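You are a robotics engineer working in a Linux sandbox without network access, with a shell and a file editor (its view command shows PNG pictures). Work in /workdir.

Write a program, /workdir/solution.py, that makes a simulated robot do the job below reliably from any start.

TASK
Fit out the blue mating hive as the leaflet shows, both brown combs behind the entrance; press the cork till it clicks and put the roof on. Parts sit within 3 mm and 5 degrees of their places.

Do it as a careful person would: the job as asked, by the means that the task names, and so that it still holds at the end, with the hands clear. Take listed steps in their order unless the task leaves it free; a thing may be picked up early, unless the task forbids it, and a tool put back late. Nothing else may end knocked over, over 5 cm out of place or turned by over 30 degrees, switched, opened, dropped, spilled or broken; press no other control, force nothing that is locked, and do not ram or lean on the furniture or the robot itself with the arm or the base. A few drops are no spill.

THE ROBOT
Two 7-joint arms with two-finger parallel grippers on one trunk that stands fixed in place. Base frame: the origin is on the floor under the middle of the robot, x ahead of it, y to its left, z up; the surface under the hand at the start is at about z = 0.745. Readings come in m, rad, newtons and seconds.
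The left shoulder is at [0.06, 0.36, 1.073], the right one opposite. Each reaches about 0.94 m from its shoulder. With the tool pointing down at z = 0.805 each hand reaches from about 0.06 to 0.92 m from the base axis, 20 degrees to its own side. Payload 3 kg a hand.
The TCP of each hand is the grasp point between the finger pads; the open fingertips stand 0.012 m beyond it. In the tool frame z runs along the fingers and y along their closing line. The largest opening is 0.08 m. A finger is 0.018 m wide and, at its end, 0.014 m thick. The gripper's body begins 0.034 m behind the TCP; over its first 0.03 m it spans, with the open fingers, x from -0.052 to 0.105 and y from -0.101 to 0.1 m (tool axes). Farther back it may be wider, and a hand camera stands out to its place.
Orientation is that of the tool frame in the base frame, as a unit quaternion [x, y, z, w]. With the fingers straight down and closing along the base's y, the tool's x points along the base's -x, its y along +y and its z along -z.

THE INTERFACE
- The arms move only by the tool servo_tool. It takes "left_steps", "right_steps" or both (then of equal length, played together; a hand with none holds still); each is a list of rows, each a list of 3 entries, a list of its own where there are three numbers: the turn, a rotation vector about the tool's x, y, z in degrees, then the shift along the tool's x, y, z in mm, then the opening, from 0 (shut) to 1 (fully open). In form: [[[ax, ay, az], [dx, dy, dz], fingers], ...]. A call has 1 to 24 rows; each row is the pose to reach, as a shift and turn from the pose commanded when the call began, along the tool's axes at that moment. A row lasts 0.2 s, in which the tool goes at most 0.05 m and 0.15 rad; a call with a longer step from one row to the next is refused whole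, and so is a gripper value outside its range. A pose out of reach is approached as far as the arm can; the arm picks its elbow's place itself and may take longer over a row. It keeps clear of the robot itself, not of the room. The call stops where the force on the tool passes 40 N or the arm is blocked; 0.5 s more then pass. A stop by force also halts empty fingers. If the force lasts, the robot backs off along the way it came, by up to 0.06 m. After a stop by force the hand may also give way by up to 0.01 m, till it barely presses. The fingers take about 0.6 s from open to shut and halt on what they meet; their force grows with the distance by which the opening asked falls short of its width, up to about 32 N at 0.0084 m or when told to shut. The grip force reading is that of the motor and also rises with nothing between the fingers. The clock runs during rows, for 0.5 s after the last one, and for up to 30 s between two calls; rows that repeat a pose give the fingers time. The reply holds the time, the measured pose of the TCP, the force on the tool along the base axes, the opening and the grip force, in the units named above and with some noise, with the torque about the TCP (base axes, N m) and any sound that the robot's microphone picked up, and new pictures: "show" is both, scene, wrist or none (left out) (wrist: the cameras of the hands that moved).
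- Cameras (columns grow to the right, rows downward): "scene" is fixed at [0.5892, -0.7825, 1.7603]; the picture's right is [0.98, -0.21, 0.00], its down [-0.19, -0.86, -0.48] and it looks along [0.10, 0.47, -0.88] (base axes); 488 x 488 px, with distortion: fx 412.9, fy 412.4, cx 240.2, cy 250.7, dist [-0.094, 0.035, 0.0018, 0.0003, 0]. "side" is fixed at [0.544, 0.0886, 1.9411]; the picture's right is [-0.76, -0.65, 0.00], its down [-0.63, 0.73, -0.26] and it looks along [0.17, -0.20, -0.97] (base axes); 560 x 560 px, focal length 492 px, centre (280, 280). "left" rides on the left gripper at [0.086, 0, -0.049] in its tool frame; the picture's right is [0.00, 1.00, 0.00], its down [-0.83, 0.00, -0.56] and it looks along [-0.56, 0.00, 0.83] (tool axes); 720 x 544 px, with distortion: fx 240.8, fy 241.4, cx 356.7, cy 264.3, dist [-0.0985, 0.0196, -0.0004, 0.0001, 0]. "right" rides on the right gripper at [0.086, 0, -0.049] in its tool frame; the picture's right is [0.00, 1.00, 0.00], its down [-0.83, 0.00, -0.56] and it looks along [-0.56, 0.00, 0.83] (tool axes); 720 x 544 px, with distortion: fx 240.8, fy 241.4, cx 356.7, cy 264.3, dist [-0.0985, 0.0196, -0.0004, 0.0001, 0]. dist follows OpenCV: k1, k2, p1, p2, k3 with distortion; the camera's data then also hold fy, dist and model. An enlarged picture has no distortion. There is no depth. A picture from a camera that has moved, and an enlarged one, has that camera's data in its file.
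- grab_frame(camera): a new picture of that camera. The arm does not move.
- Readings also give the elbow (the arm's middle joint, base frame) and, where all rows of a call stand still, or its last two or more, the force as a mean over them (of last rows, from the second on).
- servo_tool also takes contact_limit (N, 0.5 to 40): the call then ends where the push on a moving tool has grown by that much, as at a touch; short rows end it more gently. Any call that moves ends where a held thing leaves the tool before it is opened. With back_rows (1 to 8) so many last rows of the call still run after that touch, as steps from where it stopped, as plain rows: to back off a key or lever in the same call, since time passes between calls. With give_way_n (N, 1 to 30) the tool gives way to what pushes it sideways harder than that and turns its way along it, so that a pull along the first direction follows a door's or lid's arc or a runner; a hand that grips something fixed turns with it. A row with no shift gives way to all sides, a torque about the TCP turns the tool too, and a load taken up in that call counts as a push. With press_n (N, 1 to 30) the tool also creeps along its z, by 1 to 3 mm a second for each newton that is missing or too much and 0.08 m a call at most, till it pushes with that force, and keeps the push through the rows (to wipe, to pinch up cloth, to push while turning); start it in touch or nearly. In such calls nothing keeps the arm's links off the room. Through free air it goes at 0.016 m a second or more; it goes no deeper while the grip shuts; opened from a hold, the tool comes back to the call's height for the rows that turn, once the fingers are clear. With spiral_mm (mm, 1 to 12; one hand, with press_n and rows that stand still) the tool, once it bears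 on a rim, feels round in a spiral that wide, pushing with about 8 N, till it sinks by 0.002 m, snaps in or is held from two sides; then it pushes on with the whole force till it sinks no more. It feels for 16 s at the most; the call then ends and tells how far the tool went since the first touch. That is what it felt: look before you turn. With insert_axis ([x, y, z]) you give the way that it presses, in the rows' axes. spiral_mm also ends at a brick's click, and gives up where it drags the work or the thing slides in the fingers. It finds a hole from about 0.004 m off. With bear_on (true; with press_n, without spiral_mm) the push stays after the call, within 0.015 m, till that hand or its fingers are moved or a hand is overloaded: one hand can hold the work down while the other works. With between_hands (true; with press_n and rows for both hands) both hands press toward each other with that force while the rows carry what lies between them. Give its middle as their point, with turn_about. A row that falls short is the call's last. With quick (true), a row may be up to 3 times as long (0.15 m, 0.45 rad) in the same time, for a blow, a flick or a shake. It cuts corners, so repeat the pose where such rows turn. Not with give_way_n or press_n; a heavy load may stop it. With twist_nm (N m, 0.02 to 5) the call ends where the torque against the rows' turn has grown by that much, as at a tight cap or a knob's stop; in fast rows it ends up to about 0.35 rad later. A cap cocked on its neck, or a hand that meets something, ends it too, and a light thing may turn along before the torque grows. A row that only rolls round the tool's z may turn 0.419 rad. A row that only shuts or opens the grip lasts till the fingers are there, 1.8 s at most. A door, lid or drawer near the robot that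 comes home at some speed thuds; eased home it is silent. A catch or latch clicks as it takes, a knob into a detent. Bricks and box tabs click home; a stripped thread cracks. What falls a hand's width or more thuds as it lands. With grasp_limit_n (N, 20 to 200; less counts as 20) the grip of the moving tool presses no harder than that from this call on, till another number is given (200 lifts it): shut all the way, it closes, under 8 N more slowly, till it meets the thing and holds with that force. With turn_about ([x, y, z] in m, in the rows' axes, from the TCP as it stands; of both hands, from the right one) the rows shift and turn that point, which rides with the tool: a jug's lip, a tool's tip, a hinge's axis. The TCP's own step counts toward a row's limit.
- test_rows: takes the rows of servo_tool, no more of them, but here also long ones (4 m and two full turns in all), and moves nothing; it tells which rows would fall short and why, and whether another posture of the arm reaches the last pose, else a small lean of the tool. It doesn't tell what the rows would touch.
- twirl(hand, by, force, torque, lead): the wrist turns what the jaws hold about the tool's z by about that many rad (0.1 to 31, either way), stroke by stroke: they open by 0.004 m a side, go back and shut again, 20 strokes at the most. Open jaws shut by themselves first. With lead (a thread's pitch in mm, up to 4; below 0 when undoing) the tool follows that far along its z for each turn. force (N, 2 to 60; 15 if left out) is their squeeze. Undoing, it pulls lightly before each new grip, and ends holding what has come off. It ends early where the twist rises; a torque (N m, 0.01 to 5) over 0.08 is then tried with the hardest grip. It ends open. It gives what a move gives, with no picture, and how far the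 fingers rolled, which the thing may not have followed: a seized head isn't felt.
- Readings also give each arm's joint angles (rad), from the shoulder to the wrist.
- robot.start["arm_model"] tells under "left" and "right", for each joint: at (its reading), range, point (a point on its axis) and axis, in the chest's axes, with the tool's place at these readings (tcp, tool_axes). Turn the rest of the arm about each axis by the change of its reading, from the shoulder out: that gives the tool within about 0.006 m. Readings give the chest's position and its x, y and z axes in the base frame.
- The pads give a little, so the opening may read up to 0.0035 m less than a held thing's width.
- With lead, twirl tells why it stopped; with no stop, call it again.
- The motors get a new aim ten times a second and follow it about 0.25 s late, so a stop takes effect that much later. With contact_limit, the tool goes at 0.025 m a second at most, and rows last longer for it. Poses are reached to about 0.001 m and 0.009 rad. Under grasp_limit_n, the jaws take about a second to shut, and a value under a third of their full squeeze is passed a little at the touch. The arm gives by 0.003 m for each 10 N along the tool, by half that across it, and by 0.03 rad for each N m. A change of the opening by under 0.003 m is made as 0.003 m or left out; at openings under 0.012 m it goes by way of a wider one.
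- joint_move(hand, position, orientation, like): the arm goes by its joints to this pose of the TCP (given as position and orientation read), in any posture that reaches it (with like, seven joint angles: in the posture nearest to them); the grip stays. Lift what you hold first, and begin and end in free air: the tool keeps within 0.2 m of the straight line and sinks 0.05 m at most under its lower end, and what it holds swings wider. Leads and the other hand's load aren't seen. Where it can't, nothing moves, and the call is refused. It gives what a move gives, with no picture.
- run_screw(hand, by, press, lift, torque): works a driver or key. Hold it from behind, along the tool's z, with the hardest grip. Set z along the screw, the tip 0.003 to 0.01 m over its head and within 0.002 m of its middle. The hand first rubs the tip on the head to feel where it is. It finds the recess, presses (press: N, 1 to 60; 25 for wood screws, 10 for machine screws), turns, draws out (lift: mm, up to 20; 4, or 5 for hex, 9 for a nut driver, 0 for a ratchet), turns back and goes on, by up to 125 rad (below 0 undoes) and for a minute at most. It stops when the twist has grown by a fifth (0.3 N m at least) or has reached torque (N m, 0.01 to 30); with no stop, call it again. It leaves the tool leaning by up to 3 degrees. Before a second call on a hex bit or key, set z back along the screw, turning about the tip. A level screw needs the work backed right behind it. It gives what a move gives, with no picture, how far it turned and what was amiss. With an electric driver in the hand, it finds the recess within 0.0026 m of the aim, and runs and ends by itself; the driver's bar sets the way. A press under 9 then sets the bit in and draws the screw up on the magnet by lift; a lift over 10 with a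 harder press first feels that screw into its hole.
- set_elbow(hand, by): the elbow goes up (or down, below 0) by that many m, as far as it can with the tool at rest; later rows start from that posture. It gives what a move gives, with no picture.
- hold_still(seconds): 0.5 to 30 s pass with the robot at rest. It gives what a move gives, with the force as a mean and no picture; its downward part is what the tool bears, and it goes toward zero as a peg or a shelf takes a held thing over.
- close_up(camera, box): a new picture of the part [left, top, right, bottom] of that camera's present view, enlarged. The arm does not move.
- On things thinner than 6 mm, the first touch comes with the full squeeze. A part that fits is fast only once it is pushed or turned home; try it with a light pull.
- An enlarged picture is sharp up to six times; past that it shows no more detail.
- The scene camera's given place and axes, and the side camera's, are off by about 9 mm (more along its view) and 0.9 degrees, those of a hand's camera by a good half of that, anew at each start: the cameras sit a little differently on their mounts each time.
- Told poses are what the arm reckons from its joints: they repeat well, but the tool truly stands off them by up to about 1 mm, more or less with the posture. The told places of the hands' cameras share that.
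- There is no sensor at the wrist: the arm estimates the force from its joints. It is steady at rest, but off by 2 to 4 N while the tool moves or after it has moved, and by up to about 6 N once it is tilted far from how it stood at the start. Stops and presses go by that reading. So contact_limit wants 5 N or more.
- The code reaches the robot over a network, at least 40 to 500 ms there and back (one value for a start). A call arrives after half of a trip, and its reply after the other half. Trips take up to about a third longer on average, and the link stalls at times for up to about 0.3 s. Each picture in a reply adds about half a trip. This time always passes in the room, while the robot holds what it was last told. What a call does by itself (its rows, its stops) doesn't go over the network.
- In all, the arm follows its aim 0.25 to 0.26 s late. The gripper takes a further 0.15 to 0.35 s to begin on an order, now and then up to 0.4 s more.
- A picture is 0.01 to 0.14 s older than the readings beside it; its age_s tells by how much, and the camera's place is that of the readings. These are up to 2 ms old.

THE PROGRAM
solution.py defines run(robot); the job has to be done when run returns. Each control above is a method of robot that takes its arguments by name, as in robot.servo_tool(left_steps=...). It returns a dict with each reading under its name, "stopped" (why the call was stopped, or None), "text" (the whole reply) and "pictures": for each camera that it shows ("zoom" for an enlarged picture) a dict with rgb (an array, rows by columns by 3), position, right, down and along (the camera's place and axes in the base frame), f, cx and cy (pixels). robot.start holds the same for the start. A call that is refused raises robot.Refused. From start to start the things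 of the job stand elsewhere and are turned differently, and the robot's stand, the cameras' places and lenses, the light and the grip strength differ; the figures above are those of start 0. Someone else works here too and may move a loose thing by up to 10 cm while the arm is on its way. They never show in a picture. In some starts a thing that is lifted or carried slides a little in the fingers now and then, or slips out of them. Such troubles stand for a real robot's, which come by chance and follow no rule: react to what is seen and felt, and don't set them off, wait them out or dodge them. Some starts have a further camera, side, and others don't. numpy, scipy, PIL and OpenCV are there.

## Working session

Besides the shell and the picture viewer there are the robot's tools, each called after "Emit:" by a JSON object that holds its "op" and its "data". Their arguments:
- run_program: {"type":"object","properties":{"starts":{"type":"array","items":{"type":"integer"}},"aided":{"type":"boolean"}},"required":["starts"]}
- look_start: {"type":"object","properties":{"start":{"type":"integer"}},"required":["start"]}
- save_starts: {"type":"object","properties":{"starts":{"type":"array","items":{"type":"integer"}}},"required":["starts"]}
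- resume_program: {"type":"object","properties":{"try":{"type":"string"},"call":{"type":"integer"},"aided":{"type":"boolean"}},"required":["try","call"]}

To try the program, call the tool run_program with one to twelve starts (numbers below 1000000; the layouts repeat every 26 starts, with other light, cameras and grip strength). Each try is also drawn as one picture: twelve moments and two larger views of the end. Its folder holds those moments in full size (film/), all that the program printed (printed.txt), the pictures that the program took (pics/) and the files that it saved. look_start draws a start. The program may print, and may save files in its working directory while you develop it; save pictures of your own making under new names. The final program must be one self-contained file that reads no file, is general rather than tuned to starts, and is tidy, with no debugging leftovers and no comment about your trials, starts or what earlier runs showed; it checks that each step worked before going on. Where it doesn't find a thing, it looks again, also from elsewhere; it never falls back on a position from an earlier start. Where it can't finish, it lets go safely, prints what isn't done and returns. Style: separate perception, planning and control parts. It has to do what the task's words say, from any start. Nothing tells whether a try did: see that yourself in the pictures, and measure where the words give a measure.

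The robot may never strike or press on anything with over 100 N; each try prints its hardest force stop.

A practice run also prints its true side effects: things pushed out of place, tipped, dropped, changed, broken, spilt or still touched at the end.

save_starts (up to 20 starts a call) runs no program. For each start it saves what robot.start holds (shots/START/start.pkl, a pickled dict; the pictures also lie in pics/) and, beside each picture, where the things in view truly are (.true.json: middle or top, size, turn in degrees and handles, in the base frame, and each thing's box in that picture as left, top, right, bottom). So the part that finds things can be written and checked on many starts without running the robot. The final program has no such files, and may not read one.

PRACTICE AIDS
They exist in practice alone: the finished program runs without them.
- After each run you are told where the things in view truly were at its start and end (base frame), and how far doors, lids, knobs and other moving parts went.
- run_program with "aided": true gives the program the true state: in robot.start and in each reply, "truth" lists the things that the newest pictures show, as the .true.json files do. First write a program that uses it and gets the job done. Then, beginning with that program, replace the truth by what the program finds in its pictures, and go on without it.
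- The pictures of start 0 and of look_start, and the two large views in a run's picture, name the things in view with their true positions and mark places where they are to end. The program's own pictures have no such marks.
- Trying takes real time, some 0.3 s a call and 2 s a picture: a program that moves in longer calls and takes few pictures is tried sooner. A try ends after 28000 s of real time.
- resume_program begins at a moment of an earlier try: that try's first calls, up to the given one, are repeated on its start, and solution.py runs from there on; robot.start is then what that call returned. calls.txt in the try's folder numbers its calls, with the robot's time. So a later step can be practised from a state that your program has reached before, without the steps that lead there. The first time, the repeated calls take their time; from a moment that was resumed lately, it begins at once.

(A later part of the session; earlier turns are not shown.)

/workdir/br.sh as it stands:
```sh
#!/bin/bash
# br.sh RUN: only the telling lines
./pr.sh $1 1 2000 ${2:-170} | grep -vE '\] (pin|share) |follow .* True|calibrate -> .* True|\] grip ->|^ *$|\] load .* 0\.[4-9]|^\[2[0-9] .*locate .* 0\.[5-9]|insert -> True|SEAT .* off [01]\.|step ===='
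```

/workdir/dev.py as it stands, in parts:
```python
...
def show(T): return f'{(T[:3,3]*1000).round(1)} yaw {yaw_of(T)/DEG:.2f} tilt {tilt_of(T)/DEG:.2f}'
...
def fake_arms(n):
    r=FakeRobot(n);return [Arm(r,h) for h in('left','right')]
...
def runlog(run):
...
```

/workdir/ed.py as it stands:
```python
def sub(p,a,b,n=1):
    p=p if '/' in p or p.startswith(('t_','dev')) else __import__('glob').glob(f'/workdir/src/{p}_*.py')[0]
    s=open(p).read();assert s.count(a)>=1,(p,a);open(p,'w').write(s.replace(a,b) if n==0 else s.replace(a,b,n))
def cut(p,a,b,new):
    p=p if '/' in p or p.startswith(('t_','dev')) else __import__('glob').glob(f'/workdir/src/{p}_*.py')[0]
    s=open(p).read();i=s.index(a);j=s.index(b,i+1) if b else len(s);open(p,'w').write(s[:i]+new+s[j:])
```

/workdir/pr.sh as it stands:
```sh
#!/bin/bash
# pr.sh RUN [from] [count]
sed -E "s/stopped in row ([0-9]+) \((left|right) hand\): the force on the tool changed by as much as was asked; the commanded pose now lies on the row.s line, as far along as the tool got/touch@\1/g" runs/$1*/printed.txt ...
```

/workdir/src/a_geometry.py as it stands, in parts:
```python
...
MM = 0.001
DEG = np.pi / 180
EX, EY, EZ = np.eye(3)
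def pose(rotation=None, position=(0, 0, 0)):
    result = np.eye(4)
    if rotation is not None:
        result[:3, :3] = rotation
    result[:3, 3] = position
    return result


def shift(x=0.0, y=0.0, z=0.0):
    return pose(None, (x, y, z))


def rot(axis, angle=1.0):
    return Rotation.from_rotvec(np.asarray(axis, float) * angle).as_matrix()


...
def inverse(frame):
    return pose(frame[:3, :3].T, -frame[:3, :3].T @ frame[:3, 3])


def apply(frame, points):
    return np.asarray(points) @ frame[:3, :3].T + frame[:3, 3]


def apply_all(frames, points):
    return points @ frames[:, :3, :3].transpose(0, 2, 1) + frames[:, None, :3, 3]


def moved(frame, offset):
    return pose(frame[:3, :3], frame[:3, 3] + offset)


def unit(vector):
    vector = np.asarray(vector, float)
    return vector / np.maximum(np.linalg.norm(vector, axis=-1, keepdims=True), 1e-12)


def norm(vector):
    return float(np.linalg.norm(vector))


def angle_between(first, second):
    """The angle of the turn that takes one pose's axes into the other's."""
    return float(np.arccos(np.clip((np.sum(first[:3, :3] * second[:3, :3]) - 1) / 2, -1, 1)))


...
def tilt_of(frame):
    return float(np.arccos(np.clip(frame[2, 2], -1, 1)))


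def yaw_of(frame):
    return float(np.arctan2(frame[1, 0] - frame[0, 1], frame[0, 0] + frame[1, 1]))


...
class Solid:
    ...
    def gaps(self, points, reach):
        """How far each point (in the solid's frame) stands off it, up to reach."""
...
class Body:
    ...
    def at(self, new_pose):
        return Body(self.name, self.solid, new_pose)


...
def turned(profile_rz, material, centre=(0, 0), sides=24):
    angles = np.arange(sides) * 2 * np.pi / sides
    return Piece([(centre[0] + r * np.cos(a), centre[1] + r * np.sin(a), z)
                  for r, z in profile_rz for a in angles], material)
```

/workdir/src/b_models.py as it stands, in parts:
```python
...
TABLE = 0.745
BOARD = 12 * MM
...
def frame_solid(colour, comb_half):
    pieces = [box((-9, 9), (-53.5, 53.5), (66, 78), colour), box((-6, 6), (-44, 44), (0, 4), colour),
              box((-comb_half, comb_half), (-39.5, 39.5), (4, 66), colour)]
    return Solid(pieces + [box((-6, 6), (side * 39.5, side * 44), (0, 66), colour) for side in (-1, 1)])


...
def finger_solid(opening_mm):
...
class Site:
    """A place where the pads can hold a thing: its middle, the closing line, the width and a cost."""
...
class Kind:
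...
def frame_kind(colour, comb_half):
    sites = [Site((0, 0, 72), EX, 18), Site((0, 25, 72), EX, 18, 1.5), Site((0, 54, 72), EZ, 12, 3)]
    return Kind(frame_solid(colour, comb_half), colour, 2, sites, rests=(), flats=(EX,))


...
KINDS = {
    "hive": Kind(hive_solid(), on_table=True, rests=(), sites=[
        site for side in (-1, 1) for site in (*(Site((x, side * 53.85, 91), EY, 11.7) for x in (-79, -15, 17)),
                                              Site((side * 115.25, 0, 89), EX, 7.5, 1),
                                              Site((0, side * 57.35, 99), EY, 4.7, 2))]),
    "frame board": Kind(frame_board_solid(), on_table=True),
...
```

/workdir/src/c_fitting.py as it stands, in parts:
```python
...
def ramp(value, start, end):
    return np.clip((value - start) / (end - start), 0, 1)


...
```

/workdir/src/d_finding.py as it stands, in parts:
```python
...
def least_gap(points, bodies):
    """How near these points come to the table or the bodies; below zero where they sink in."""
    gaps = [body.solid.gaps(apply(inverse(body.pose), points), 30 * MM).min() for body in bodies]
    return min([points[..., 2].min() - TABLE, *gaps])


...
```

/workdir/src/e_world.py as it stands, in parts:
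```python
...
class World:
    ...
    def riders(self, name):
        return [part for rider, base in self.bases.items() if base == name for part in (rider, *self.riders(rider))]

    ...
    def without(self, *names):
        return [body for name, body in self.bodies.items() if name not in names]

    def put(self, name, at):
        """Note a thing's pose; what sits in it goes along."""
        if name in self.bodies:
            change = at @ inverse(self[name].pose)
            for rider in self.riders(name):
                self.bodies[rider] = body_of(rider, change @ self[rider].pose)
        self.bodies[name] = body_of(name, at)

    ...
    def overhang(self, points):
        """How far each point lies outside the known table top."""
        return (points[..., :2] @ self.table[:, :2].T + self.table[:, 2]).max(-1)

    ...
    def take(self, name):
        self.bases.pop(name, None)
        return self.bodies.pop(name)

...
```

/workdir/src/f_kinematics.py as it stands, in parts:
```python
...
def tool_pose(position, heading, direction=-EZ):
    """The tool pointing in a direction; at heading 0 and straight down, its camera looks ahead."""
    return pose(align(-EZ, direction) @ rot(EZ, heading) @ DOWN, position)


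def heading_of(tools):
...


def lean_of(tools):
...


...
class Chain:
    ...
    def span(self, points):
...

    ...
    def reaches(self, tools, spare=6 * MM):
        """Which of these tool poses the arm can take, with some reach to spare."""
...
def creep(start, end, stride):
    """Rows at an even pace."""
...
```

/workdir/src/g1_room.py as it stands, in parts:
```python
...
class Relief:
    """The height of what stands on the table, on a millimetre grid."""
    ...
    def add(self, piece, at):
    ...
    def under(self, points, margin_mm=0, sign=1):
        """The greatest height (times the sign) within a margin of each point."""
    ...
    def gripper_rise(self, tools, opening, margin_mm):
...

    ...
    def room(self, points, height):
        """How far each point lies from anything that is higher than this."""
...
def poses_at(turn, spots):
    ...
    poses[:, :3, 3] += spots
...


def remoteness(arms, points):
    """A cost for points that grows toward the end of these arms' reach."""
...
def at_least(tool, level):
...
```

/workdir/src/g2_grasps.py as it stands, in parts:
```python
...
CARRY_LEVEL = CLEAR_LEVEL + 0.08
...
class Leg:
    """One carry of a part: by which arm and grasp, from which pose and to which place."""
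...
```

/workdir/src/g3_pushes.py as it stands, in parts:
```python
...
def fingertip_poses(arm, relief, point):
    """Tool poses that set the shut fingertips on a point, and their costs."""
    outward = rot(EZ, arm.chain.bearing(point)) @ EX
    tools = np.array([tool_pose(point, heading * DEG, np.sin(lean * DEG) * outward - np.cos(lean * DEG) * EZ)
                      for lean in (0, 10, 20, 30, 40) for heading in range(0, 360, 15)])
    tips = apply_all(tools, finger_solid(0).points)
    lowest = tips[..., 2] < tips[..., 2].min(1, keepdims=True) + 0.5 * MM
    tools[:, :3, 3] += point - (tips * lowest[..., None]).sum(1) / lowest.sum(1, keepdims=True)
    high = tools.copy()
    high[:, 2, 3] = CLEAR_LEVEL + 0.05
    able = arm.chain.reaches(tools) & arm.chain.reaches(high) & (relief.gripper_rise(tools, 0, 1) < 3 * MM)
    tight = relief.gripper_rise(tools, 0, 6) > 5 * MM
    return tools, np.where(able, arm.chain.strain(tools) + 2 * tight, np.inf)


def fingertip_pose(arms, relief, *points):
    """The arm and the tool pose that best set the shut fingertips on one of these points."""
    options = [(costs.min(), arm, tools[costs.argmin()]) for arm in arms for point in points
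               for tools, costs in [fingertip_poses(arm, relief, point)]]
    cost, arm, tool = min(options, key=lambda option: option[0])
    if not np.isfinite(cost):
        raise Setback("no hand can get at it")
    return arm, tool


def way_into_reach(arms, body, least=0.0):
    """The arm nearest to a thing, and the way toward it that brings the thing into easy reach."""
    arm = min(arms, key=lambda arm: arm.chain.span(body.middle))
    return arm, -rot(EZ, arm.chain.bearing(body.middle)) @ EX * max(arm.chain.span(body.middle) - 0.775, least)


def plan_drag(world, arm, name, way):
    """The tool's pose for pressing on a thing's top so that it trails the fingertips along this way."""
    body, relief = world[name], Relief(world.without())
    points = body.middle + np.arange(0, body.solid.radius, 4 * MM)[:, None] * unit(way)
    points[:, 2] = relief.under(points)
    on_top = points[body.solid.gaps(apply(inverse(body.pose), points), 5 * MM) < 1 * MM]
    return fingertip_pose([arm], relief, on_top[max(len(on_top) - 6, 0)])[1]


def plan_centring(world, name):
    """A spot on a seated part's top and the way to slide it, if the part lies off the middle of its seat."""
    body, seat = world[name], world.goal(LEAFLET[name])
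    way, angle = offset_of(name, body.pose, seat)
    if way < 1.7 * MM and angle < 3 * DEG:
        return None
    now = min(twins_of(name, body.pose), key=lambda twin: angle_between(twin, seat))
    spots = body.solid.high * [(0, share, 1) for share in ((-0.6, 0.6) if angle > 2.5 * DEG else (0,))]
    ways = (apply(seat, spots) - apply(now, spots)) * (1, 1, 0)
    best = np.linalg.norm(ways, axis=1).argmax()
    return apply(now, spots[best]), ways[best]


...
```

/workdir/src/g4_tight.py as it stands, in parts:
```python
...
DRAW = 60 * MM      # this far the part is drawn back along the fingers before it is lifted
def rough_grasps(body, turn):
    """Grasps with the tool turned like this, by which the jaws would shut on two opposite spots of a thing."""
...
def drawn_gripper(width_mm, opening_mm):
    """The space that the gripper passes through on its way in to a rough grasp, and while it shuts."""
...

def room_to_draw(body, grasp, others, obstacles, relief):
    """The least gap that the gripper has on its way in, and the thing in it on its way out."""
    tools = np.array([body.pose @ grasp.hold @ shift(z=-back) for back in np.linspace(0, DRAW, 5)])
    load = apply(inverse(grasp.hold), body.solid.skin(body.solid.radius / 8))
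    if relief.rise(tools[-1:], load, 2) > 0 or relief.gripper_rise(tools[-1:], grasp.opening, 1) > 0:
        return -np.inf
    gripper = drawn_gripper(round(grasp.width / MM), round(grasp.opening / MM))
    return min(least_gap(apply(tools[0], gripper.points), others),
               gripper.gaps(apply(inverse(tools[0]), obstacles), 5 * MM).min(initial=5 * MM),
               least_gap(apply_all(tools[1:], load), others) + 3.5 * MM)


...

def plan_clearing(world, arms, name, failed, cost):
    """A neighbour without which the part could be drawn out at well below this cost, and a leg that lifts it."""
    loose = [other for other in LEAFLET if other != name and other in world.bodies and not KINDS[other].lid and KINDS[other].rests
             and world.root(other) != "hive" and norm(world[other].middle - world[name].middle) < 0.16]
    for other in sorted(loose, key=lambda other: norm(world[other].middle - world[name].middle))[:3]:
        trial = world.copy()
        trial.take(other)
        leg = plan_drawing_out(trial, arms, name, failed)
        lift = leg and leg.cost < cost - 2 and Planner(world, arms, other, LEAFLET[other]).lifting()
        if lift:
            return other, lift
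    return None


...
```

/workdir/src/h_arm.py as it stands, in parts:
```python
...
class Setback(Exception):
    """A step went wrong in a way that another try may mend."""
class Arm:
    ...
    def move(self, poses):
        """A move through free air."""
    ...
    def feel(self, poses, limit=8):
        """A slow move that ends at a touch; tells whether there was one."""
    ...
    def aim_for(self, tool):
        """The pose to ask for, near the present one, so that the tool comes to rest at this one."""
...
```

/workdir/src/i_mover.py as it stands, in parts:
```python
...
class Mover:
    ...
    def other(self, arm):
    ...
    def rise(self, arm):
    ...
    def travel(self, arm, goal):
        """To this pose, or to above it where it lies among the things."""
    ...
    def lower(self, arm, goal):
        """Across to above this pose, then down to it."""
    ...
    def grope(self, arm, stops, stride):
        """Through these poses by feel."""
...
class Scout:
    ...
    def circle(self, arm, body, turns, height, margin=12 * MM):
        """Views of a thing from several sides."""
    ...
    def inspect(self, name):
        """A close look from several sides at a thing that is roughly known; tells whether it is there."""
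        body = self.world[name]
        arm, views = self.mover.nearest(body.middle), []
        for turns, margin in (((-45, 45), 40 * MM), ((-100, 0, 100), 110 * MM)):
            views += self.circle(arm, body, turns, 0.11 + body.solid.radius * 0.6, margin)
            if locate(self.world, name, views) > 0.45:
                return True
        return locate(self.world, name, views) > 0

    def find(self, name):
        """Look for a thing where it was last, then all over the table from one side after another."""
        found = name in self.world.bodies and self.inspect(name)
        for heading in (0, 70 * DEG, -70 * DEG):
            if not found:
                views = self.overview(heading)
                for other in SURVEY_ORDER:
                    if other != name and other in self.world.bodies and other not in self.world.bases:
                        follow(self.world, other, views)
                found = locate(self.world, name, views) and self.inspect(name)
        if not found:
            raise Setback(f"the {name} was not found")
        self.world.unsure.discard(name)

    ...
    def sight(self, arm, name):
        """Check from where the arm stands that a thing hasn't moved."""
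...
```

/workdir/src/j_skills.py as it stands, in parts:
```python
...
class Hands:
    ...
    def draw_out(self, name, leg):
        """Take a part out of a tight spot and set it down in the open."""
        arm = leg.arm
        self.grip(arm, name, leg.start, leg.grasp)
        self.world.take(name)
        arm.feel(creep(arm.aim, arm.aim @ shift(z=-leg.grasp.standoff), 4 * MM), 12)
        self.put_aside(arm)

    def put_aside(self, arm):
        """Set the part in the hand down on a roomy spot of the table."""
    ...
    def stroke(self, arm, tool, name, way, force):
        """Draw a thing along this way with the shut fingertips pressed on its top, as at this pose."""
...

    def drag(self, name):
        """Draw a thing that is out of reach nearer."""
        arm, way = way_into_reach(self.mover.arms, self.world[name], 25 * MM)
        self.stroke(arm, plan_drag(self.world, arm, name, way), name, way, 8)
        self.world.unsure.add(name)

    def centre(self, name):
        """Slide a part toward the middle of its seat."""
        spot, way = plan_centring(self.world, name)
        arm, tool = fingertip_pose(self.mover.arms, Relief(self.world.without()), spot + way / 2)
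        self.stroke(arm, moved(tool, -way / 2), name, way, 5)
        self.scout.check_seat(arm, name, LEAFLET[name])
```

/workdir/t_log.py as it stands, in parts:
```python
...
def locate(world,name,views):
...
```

```bash
cd /workdir && ./br.sh 026_start0 | cut -c1-175
```

```text
[28 176s] from_table -> r c=11.9 w=3 tcp=[-4, 45, 81] lean=45 hd=97 to None lean=45 hd=90
feeder: the jaws missed the feeder
[41 223s] locate feeder 0.72  [ 668. -666.  770.] yaw 102  true[-0.6 -0.2  0.4] tilt 89/90
[41 223s] from_table -> NONE
[41 259s] drag feeder
[41 259s] stroke feeder [-22.33  11.23   0.  ] lean 0
[45 293s]    reply touch@10 touch@10 F [0.5 0.5 1. ] z 806.9
[54 317s] locate feeder 0.74  [ 646. -655.  770.] yaw 102  true[-0.7 -0.7  0.5] tilt 90/90
[54 333s] from_table -> r c=12.8 w=3 tcp=[4, 45, 81] lean=45 hd=-77 to None lean=45 hd=45
[56 353s] follow feeder False 0.57/349 [-1.  -0.1  1.6] [0.1 0.6 0.3]  true[-0.2 -2.2 -0.1] tilt 90/90
feeder: the feeder is not where it was
[60 364s] locate feeder 0.73  [ 646. -655.  770.] yaw 103  true[-0.6 -0.7  0.4] tilt 90/90
[60 381s] from_table -> r c=14.8 w=3 tcp=[6, 45, 83] lean=45 hd=-77 to None lean=45 hd=45
[81 470s] locate feeder 0.73  [ 661. -240.  787.] yaw -135  true[-0.5 -0.9  0.3] tilt 0/0
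[81 470s] from_table -> r c=0.1 w=3 tcp=[24, 0, 78] lean=0 hd=135 to hive lean=0 hd=25
[99 537s] from_table -> r c=6.2 w=36 tcp=[0, 0, 63] lean=0 hd=-3 to feeder lean=0 hd=25
[115 592s] SEAT fondant 0.24/184 off 4.7mm 0.6deg [-2.2 -4.1  0. ] [-0.   0.   0.6]  true[-1.  -0.1  0.4] tilt 0/0
[115 592s] stroke fondant [-4.67  0.25 -0.  ] lean 0
[120 611s]    reply touch@12 touch@12 F [-1.3 -0.3  3.7] z 833.9
[125 626s] from_table -> r c=3.8 w=4 tcp=[0, 0, 81] lean=0 hd=3 to hive lean=0 hd=25
[146 702s] from_table -> r c=1.2 w=18 tcp=[0, 0, 73] lean=1 hd=3 to hive lean=0 hd=25
[166 768s] from_table -> r c=3.6 w=18 tcp=[0, 0, 77] lean=1 hd=3 to hive lean=0 hd=25
[185 829s] from_table -> r c=4.4 w=18 tcp=[0, 0, 80] lean=1 hd=3 to hive lean=0 hd=25
[204 885s] from_table -> r c=3.7 w=18 tcp=[0, -1, 77] lean=15 hd=3 to hive lean=15 hd=25
[212 906s]    reply stopped in row 6 (right hand): the held thing left the tool; the commanded pose is now the measured one stopped in row 6 (right hand): the held thing 
yellow frame 2: the right arm did not get there: stopped in row 6 (right hand): the held thing left the tool; the commanded pose is now the measured one
[216 915s] locate yellow frame 2 0.79  [ 954. -188.  753.] yaw 120  true[-0.2 -0.4 -0.3] tilt 87/87
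[216 915s] from_table -> NONE
[216 915s] drag yellow frame 2
yellow frame 2: no hand can get at it
[216 915s] from_table -> NONE
[216 915s] drag yellow frame 2
yellow frame 2: no hand can get at it
[216 915s] from_table -> NONE
[216 915s] drag yellow frame 2
yellow frame 2: no hand can get at it
[216 916s] from_table -> NONE
[216 916s] drag yellow frame 2
yellow frame 2: no hand can get at it
[216 916s] from_table -> NONE
[216 916s] drag yellow frame 2
yellow frame 2: no hand can get at it
[216 916s] from_table -> NONE
[216 917s] drag yellow frame 2
yellow frame 2: no hand can get at it
[216 917s] from_table -> r c=3.4 w=18 tcp=[0, 1, 77] lean=15 hd=3 to hive lean=15 hd=25
[241 992s] locate gate 0.84  [ 593. -310.  751.] yaw -5  true[-0.9 -1.  -0.3] tilt 65/66
[241 992s] from_table -> NONE
[241 997s] draw_out c=1.8 w=43 lean=6 hd=93
[248 1021s]    reply stopped in row 5 (right hand): the held thing left the tool; the commanded pose is now the measured one stopped in row 5 (right hand): the held thing
[248 1021s] put_aside gate
[257 1059s] locate gate 0.00    
[263 1078s] locate gate 0.88  [ 598. -308.  752.] yaw -20  true[-0.8 -1.1  0.8] tilt 66/67
[263 1079s] from_table -> NONE
[263 1081s] draw_out c=1.8 w=59 lean=0 hd=138
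[270 1104s] put_aside gate
[278 1154s] locate gate 0.86  [ 687. -527.  762.] yaw -57  true[-1.  -0.4 -0.2] tilt 63/64
[278 1158s] from_table -> r c=14.9 w=40 tcp=[0, 1, 43] lean=33 hd=33 to frame board lean=30 hd=3
[298 1237s] SEAT gate 0.66/307 off 2.3mm 10.4deg [2.6 5.7 3.1] [10.1 -2.5 -0.3]  true[ 2.3 -1.7  1.2] tilt 10/5
[306 1259s] locate gate 0.74 frame board [ 622. -364.  783.] yaw -87  true[-0.8 -0.8  0.6] tilt 5/5
[306 1259s] from_table -> r c=5.8 w=16 tcp=[0, -12, 50] lean=5 hd=3 to hive lean=0 hd=-155
[328 1353s] from_table -> l c=2.7 w=14 tcp=[1, 0, 19] lean=0 hd=90 to hive lean=0 hd=-66
[351 1435s] from_table -> r c=0.3 w=13 tcp=[0, 0, 46] lean=2 hd=45 to inner cover lean=0 hd=60
[369 1487s] from_table -> r c=0.7 w=30 tcp=[0, 0, 27] lean=1 hd=45 to inner cover lean=0 hd=75
[392 1541s]    reply touch@7 touch@7 F [-0.6 -1.   2.8] z 872.9
[394 1554s]    reply None heard: snap F [-7.9  3.9 31.1] z 871.6
[396 1560s] press -> [True, False]
[396 1560s] from_table -> NONE
[396 1560s] drag roof
[396 1560s] stroke roof [-40.97   4.57   0.  ] lean 20
[400 1569s]    reply touch@12 touch@12 F [-0.5  0.6  3. ] z 816.1
[409 1589s] locate roof 0.88  [833. 277. 788.] yaw 95  true[ 1.  -0.9 -0.3] tilt 1/0
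[409 1589s] from_table -> l c=4.3 w=16 tcp=[-1, 0, 58] lean=15 hd=-85 to hive lean=15 hd=-66
Not done: yellow frame 2
```

```bash
cd /workdir && ./br.sh 026_start7 | cut -c1-175
```

```text
[24 71s] locate fondant 0.00    
[24 100s] from_table -> r c=0.0 w=12 tcp=[-79, -54, 92] lean=0 hd=21 to None lean=0 hd=1
[24 110s] from_table -> r c=0.2 w=12 tcp=[-79, -54, 92] lean=0 hd=21 to None lean=0 hd=-24
[24 116s] slide r c=0.2 w=12 tcp=[-79, -54, 92] lean=0 hd=21 to None lean=0 hd=-24 [ 0.75 -0.21] -24
[39 184s] locate hive 0.80  [ 745. -222.  795.] yaw -24  true[-1.5  0.   0.3] tilt 1/0
[39 185s] from_table -> r c=0.3 w=3 tcp=[24, 0, 78] lean=15 hd=8 to hive lean=15 hd=66
[68 292s] locate fondant 0.75  [ 703. -529.  792.] yaw -43  true[-1.2  0.   1.7] tilt 180/0
[72 314s] locate fondant 0.79  [ 703. -529.  791.] yaw 7  true[-1.3  0.1  0.9] tilt 179/0
[72 314s] from_table -> r c=7.2 w=36 tcp=[0, 1, 63] lean=15 hd=3 to feeder lean=15 hd=66
[89 377s] from_table -> r c=3.9 w=4 tcp=[0, -1, 81] lean=15 hd=3 to hive lean=15 hd=66
[108 435s] from_table -> r c=1.4 w=18 tcp=[0, 0, 73] lean=1 hd=3 to hive lean=0 hd=66
[129 506s] from_table -> r c=4.9 w=18 tcp=[0, -1, 77] lean=15 hd=3 to hive lean=15 hd=66
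[148 565s] from_table -> r c=4.6 w=18 tcp=[0, -2, 80] lean=15 hd=3 to hive lean=15 hd=66
[167 624s] from_table -> r c=4.1 w=18 tcp=[0, 1, 77] lean=16 hd=3 to hive lean=15 hd=66
[186 678s] from_table -> r c=4.5 w=18 tcp=[0, 1, 77] lean=15 hd=3 to hive lean=15 hd=66
[205 735s] from_table -> r c=1.7 w=16 tcp=[0, -15, 49] lean=34 hd=3 to hive lean=30 hd=66
[224 803s] from_table -> r c=1.2 w=14 tcp=[1, 0, 19] lean=4 hd=67 to hive lean=0 hd=-24
[229 815s] unwind left [ 1.11 -0.34 -0.39  2.68  1.   -0.   -1.18]
[230 818s] unwind -> [-0.43  0.19 -0.    1.72  0.01  1.24 -0.44]
[251 883s] locate cell holder 0.71  [ 756. -491.  769.] yaw -12  true[-1.3  1.   2.8] tilt 79/74
[251 884s] from_table -> NONE
[251 929s] drag cell holder
cell holder: no hand can get at it
[251 930s] from_table -> NONE
[251 974s] drag cell holder
cell holder: no hand can get at it
[251 974s] from_table -> NONE
[251 1017s] drag cell holder
cell holder: no hand can get at it
[251 1017s] from_table -> NONE
[251 1059s] drag cell holder
cell holder: no hand can get at it
[251 1059s] from_table -> NONE
[251 1101s] drag cell holder
cell holder: no hand can get at it
[251 1102s] from_table -> NONE
[251 1144s] drag cell holder
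cell holder: no hand can get at it
[251 1144s] from_table -> NONE
[251 1188s] drag cell holder
cell holder: no hand can get at it
[251 1188s] from_table -> r c=1.0 w=30 tcp=[0, -2, 27] lean=15 hd=15 to inner cover lean=15 hd=30
[271 1278s]    reply touch@10 touch@10 F [ 1.  -0.8 -0.5] z 876.8
[272 1286s]    reply None heard: snap F [-4.5 -2.4 19.8] z 875.3
[274 1292s] press -> [False, True]
[274 1292s] from_table -> NONE
[274 1292s] drag roof
[274 1293s] stroke roof [-118.37   28.5     0.  ] lean 30
[278 1306s]    reply touch@9 touch@9 F [-1.6 -0.2  1.3] z 815.1
[287 1348s] locate roof 0.84  [823. 176. 788.] yaw 103  true[ 0.5 -0.1  0.1] tilt 1/0
[287 1348s] from_table -> l c=7.7 w=16 tcp=[22, 0, 60] lean=30 hd=-76 to hive lean=30 hd=-24
Not done: cell holder
```

```bash
cd /workdir && ls runs/026_start0/o0[23]* runs/026_start0/o04[01]* runs/026_start0/o21* runs/026_start7/o2[45]*; ./pr.sh 026_start0 | sed -n 17,30p; python3 - <<'E'
from PIL import Image
import glob
def g(p): return glob.glob(p)[0]
fs=sorted(glob.glob('runs/026_start0/o03*ffeeder.jpg'))[:2]+sorted(glob.glob('runs/026_start0/o21*lyellow*.jpg'))[:2]+sorted(glob.glob('runs/026_start7/o2[45]*lcell*.jpg'))[:2]
print(fs)
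W=Image.new('RGB',(1200,453*3))
for k,f in enumerate(fs): W.paste(Image.open(f).resize((600,453)),(600*(k%2),453*(k//2)))
W.save('v/m.jpg',quality=88)
E
```

```text
runs/026_start0/o026_lfeeder.jpg
runs/026_start0/o028_lfeeder.jpg
runs/026_start0/o030_ffeeder.jpg
runs/026_start0/o032_ffeeder.jpg
runs/026_start0/o039_lfeeder.jpg
runs/026_start0/o041_lfeeder.jpg
runs/026_start0/o214_lyellowframe2.jpg
runs/026_start0/o216_lyellowframe2.jpg
runs/026_start0/o218_fyellowframe3.jpg
runs/026_start7/o240_hinnercover.jpg
runs/026_start7/o242_hinnercover.jpg
runs/026_start7/o247_fhive.jpg
runs/026_start7/o247_sinnercover.jpg
runs/026_start7/o249_lcellholder.jpg
runs/026_start7/o251_lcellholder.jpg
runs/026_start7/o253_fcork.jpg
runs/026_start7/o255_fcork.jpg
[24 94s] locate roof board 0.67  [801. 268. 751.] yaw 90  true[ 1.3 -2.  -0.1] tilt 0/0
[24 128s] step =========== feeder [ 0.6  0.6 -0.2] [-0.5  0.2  0.1]
[28 160s] locate feeder 0.71  [ 663. -652.  771.] yaw -82  true[-0.2 -0.5  0.5] tilt 90/90
[28 176s] from_table -> r c=11.9 w=3 tcp=[-4, 45, 81] lean=45 hd=97 to None lean=45 hd=90
[30 196s] follow feeder True 0.67/179 [ 0.  -0.3  1.9] [ 0.2  0.3 -0.1]  true[-0.8  1.3  0.8] tilt 90/90
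[32 201s] follow feeder True 0.75/143 [-0.4  0.2 -0.4] [-0.1 -0.  -0.2]  true[-0.5  0.9  0.3] tilt 90/90
feeder: the jaws missed the feeder
[41 223s] locate feeder 0.72  [ 668. -666.  770.] yaw 102  true[-0.6 -0.2  0.4] tilt 89/90
[41 223s] from_table -> NONE
[41 259s] drag feeder
[41 259s] stroke feeder [-22.33  11.23   0.  ] lean 0
[43 286s] follow feeder True 0.85/223 [ 0.5 -0.   0. ] [ 0.3 -0.6  0.2]  true[-0.4 -0.1  0.6] tilt 90/90
[45 293s]    reply touch@10 touch@10 F [0.5 0.5 1. ] z 806.9
[54 317s] locate feeder 0.74  [ 646. -655.  770.] yaw 102  true[-0.7 -0.7  0.5] tilt 90/90
['runs/026_start0/o030_ffeeder.jpg', 'runs/026_start0/o032_ffeeder.jpg', 'runs/026_start0/o214_lyellowframe2.jpg', 'runs/026_start0/o216_lyellowframe2.jpg', 'runs/026_start7/o249_lcellholder.jpg', 'runs/026_start7/o251_lcellholder.jpg']
```

View /workdir/v/m.jpg

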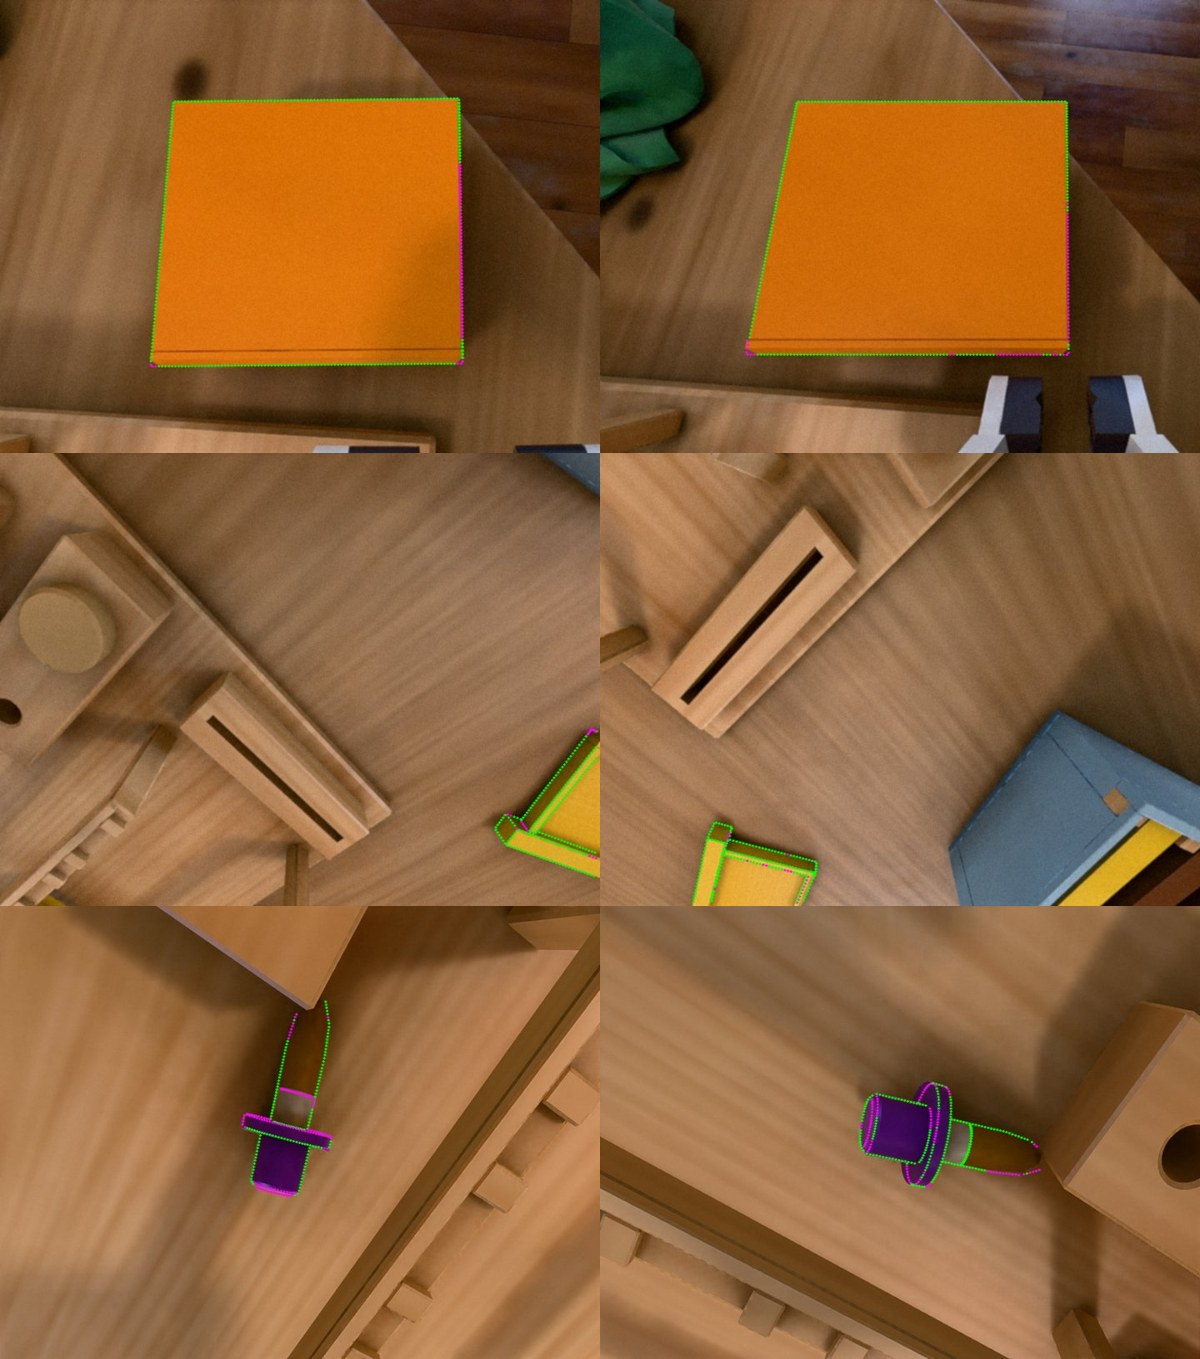

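```bash
cd /workdir && python3 - <<'E'
from ed import *
sub('b','return Kind(frame_solid(colour, comb_half), colour, 2, sites, rests=(), flats=(EX,))',
'return Kind(frame_solid(colour, comb_half), colour, 2, sites, rests=(unit((0, 66, 9.5)),), flats=(EX,))')
sub('b','''    sites = [Site((0, 0, 72), EX, 18), Site((0, 25, 72), EX, 18, 1.5), Site((0, 54, 72), EZ, 12, 3)]
''','''    sites = [Site((0, 0, 72), EX, 18), Site((0, 25, 72), EX, 18, 1.5), Site((0, 46, 72), EX, 18, 2.5),
             Site((4, 54, 72), EZ, 12, 3), Site((-4, 54, 72), EZ, 12, 3)]
''')
sub('g3','for lean in (0, 10, 20, 30, 40) for','for lean in (0, 10, 20, 30, 40, 48, 54) for')
cut('g3','def fingertip_pose(arms','def way_into_reach','''def fingertip_pose(arms, relief, *points):
    """The arm and the tool pose that best set the shut fingertips on the first of these points that they can get at."""
    for point in points:
        options = [(costs.min(), arm, tools[costs.argmin()]) for arm in arms
                   for tools, costs in [fingertip_poses(arm, relief, point)]]
        cost, arm, tool = min(options, key=lambda option: option[0])
        if np.isfinite(cost):
            return arm, tool
    raise Setback("no hand can get at it")


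''')
cut('g3','def plan_drag(','def plan_centring','''def slides_freely(world, name, way):
    body = world[name]
    path = poses_at(moved(body.pose, EZ * 3 * MM), np.linspace(0.15, 1, 8)[:, None] * way)
    points = apply_all(path, body.solid.skin(body.solid.radius / 8))
    return least_gap(points, world.without(name, *world.riders(name))) > 0


def plan_drag(world, arms, name):
    """The arm, the tool's pose for pressing on a thing's top, and the way along which the thing is to trail it."""
    body, relief = world[name], Relief(world.without())
    arm, straight = way_into_reach(arms, body, 25 * MM)
    ways = [rot(EZ, turn * DEG) @ straight * share for share in (1, 0.6) for turn in (0, 15, -15, 30, -30, 45, -45)]
    way = next((way for way in ways if KINDS[name].lid or slides_freely(world, name, way)), straight / 2)
    points = body.middle + np.arange(0, body.solid.radius, 4 * MM)[:, None] * unit(way)
    points[:, 2] = relief.under(points)
    on_top = points[body.solid.gaps(apply(inverse(body.pose), points), 5 * MM) < 1 * MM]
    order = np.argsort(np.abs(np.arange(len(on_top)) - (len(on_top) - 6)))
    return *fingertip_pose([arm], relief, *on_top[order]), way


''')
cut('g4','def room_to_draw(','def plan_clearing(','''class Nook:
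    """The surroundings of a thing that is hard to get at, and the ways in which the nearest tool may be turned."""

    def __init__(self, world, arms, name):
        self.body = body = world[name]
        others = world.without(name, *world.riders(name))
        self.relief, self.arm = Relief(others), min(arms, key=lambda arm: arm.chain.span(body.middle))
        self.others = [other for other in others if norm(other.middle - body.middle) < other.solid.radius + 0.25]
        skins = np.vstack([np.empty((0, 3)), *(apply(other.pose, other.solid.skin(5 * MM)) for other in self.others)])
        self.obstacles = skins[(np.linalg.norm(skins - body.middle, axis=1) < 0.25)
                               & (skins[:, 2] > TABLE + BOARD + 2 * MM)]
        rack = yaw_of(world["frame board"].pose) if "frame board" in world.bodies else 0
        turns = np.array([tool_pose(body.middle, rack + heading) @ pose(rot(EY, lean))
                          for heading in np.arange(0, 360, 15) * DEG for lean in np.arange(-42, 43, 6) * DEG])
        self.turns = [(turn, strain) for turn, strain in zip(turns, self.arm.chain.strain(turns)) if strain < np.inf]

    def gap(self, gripper, tool):
        """How near the gripper comes to anything but the thing."""
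        if self.relief.gripper_rise((tool @ shift(z=-DRAW))[None], 0, 1) > 0:
            return -np.inf
        corners = least_gap(apply(tool, gripper.points), self.others)
        return corners if corners < 0 else min(
            corners, gripper.gaps(apply(inverse(tool), self.obstacles), 5 * MM).min(initial=5 * MM))

    def room_to_draw(self, grasp):
        """The least gap that the gripper has on its way in, and the thing in it on its way out."""
        body = self.body
        tools = np.array([body.pose @ grasp.hold @ shift(z=-back) for back in np.linspace(0, DRAW, 5)])
        gap = self.gap(drawn_gripper(round(grasp.width / MM), round(grasp.opening / MM)), tools[0])
        load = apply(inverse(grasp.hold), body.solid.skin(body.solid.radius / 8))
        if gap < 0 or max(self.relief.rise(tools[-1:], load, 2), self.relief.gripper_rise(tools[-1:], grasp.opening, 1)) > 0:
            return -np.inf
        return min(gap, least_gap(apply_all(tools[1:], load), self.others) + 3.5 * MM)

    def best(self, options, gap_of, poses_of):
        """Of these options, the cheapest that has room and is in reach; tight ones cost more."""
        best = None
        for option in sorted(options, key=lambda option: option.cost):
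            if best and option.cost > best.cost:
                break
            gap = gap_of(option)
            option.cost += 3 * ramp(gap, 3 * MM, 0)
            if gap > 0 and (not best or option.cost < best.cost):
                tools = poses_of(option)
                if self.arm.chain.reaches(np.array([*tools, at_least(tools[0] @ shift(z=-DRAW), CARRY_LEVEL)])).all():
                    best = option
        return best


def plan_drawing_out(world, arms, name, failed):
    """The best rough grasp of a thing, as a leg with no place to go to; or None."""
    nook, body, legs = Nook(world, arms, name), world[name], []
    for turn, strain in nook.turns:
        strain += 2 * sum(angle_between(turn, body.pose @ other.hold) < 20 * DEG for other in failed)
        legs += [Leg(grasp.cost + strain, nook.arm, grasp, body.pose, None) for grasp in rough_grasps(body, turn)]
    return nook.best(legs, lambda leg: nook.room_to_draw(leg.grasp), lambda leg: [body.pose @ leg.grasp.hold])


@dataclass
class Shove:
    """A push with the side of the shut fingers: the arm, the tool's pose behind the thing, and the way."""
    cost: float
    arm: object
    tool: np.ndarray
    way: np.ndarray


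def ways_out(world, arms, name, relief):
    """The best few ways along which a thing can slide into more room, each with a cost."""
    middle, options = world[name].middle, []

    def cost_at(point):
        return 4 * ramp(relief.room(point, 2 * BOARD), 0.12, 0) + 2 * remoteness(arms[:1], point)
    for length, heading in itertools.product((70 * MM, 40 * MM), np.arange(0, 360, 20) * DEG):
        way = rot(EZ, heading) @ EX * length
        on_table = world.overhang(middle + way) < max(world.overhang(middle), -10 * MM)
        if on_table and cost_at(middle + way) < cost_at(middle) - 0.4 and slides_freely(world, name, way):
            options.append((cost_at(middle + way), way))
    return sorted(options, key=lambda option: option[0])[:8]


def behind(body, turn, way, height):
    """The tool's pose, turned like this, with the fingertips this far above a thing's foot and just behind it."""
    tips = apply(turn, finger_solid(0).points)
    lowest = tips[tips[:, 2] < tips[:, 2].min() + 0.5 * MM].mean(0)
    tool = moved(turn, np.r_[body.middle[:2], body.corners[:, 2].min() + height] - lowest)
    backs = np.arange(0, body.solid.radius + 30 * MM, 2 * MM)[:, None] * unit(way)
    skin = apply(inverse(tool), apply(body.pose, body.solid.skin(body.solid.radius / 8)) + backs[:, None])
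    near = np.flatnonzero(drawn_gripper(0, 0).gaps(skin, 3 * MM).min(1) < 2.5 * MM)
    return moved(tool, -backs[near[-1] + 1]) if len(near) and near[-1] + 1 < len(backs) else None


def plan_shove(world, arms, name):
    """The best push of a thing into more room, or None."""
    nook, body, gripper = Nook(world, arms, name), world[name], drawn_gripper(0, 0)
    heights = [height for height in (3 * MM, 7 * MM, 11 * MM) if height < np.ptp(body.corners[:, 2]) / 2]
    shoves = [Shove(cost + strain + height / (4 * MM) + abs(unit(way) @ turn[:3, 1]), nook.arm, moved(turn, EZ * height), way)
              for cost, way in ways_out(world, [nook.arm], name, nook.relief)
              for turn, strain in nook.turns for height in heights]

    def gap_of(shove):
        shove.tool = behind(body, shove.tool, shove.way, shove.tool[2, 3] - body.middle[2])
        gap = np.inf if shove.tool is not None else -np.inf
        for share in np.linspace(0, 1, 6):
            gap = min(gap, nook.gap(gripper, moved(shove.tool, share * shove.way))) if gap > 0 else gap
        return gap
    return nook.best(shoves, gap_of, lambda shove: [shove.tool, moved(shove.tool, shove.way)])


''')
cut('j','    def drag(self, name):','    def centre(','''    def drag(self, name):
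        """Draw a thing that is out of reach nearer."""
        arm, tool, way = plan_drag(self.world, self.mover.arms, name)
        self.stroke(arm, tool, name, way, 8)
        self.world.unsure.add(name)

    def shove(self, name, shove):
        """Push a thing along the table with the side of the shut fingers."""
        arm, start = shove.arm, shove.tool @ shift(z=-DRAW)
        arm.opening = 0
        self.mover.travel(arm, start)
        self.scout.sight(arm, name)
        self.world.unsure.add(name)
        self.mover.lower(arm, arm.aim_for(start))
        self.mover.grope(arm, [arm.aim_for(shove.tool)], 3.5 * MM)
        arm.feel(creep(arm.aim, moved(arm.aim, shove.way), 3 * MM))
        self.world.put(name, moved(self.world[name].pose, (arm.tool - shove.tool)[:3, 3] * (1, 1, 0)))
        free = moved(arm.aim, -3 * MM * unit(shove.way))
        arm.move([free] + creep(free, free @ shift(z=-DRAW), 8 * MM))
        self.mover.rise(arm)

''')
sub('j','''        arm.feel(creep(arm.aim, arm.aim @ shift(z=-leg.grasp.standoff), 4 * MM), 12)
''','''        arm.feel(creep(arm.aim, arm.aim @ shift(z=-leg.grasp.standoff), 4 * MM), 12)
        if not arm.holding:
            raise Setback(f"the {name} slipped from the fingers")
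''')
cut('i','        for turns, margin in (((-45, 45), 40 * MM)','    def find(','''        for turns, margin in (((-45, 45), 40 * MM), ((-135, 135), 40 * MM), ((-100, 0, 100), 110 * MM)):
            views += self.circle(arm, self.world[name], turns, 0.11 + body.solid.radius * 0.6, margin)
            support = locate(self.world, name, views)
            if support > 0.45 and (len(views) > 2 or tilt_of(self.world[name].pose) < 15 * DEG):
                break
        return support > 0

''')
E
cat > t19.py <<'E'
from dev import *
from t12 import settle
def world_at(run,n,table_run=None):
    V,ms=runlog(run);v=V[max(k for k in V if k<=n)];w=v.world
    S=pickle.load(open(glob.glob(f'runs/{run}*/snaps.pkl')[0],'rb'));w.table=list(S.values())[0]['table'];return w,V
def showshove(s): return 'NONE' if s is None else f'{s.arm.side[0]} c={s.cost:.1f} at {(s.tool[:3,3]*1000).round()} lean {lean_of(s.tool)/DEG:.0f} hd {heading_of(s.tool)/DEG:.0f} way {(s.way*1000).round()}'
if __name__=='__main__':
  for run,n,st in (('026_start7',253,7),('019',244,8)):
    w,V=world_at(run,n);arms=fake_arms(st);print(show(w['cell holder'].pose),apply(inverse(w['frame board'].pose),w['cell holder'].middle))
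    t=time.time();l=plan_drawing_out(w,arms,'cell holder',[]);print('draw',l and l.cost,time.time()-t)
    t=time.time();print('shove',showshove(plan_shove(w,arms,'cell holder')),time.time()-t)
    w.take('cork')
    t=time.time();print('shove, no cork',showshove(plan_shove(w,arms,'cell holder')),time.time()-t)
E
python3 t19.py
```

```text
[ 747.8 -469.4  764.2] yaw -12.24 tilt 78.52 [-0.015 -0.017  0.024]
draw None 9.335915565490723
shove r c=9.7 at [ 763. -461.  783.] lean 18 hd 3 way [-12. -69.   0.] 27.86608362197876
shove, no cork r c=8.1 at [ 775. -474.  783.] lean 30 hd 3 way [-54. -45.   0.] 27.654340505599976
[ 760.3 -416.8  760.5] yaw 134.55 tilt 74.49 [-0.012 -0.002  0.022]
draw None 5.857193231582642
shove NONE 58.93314814567566
shove, no cork NONE 55.084028244018555
```

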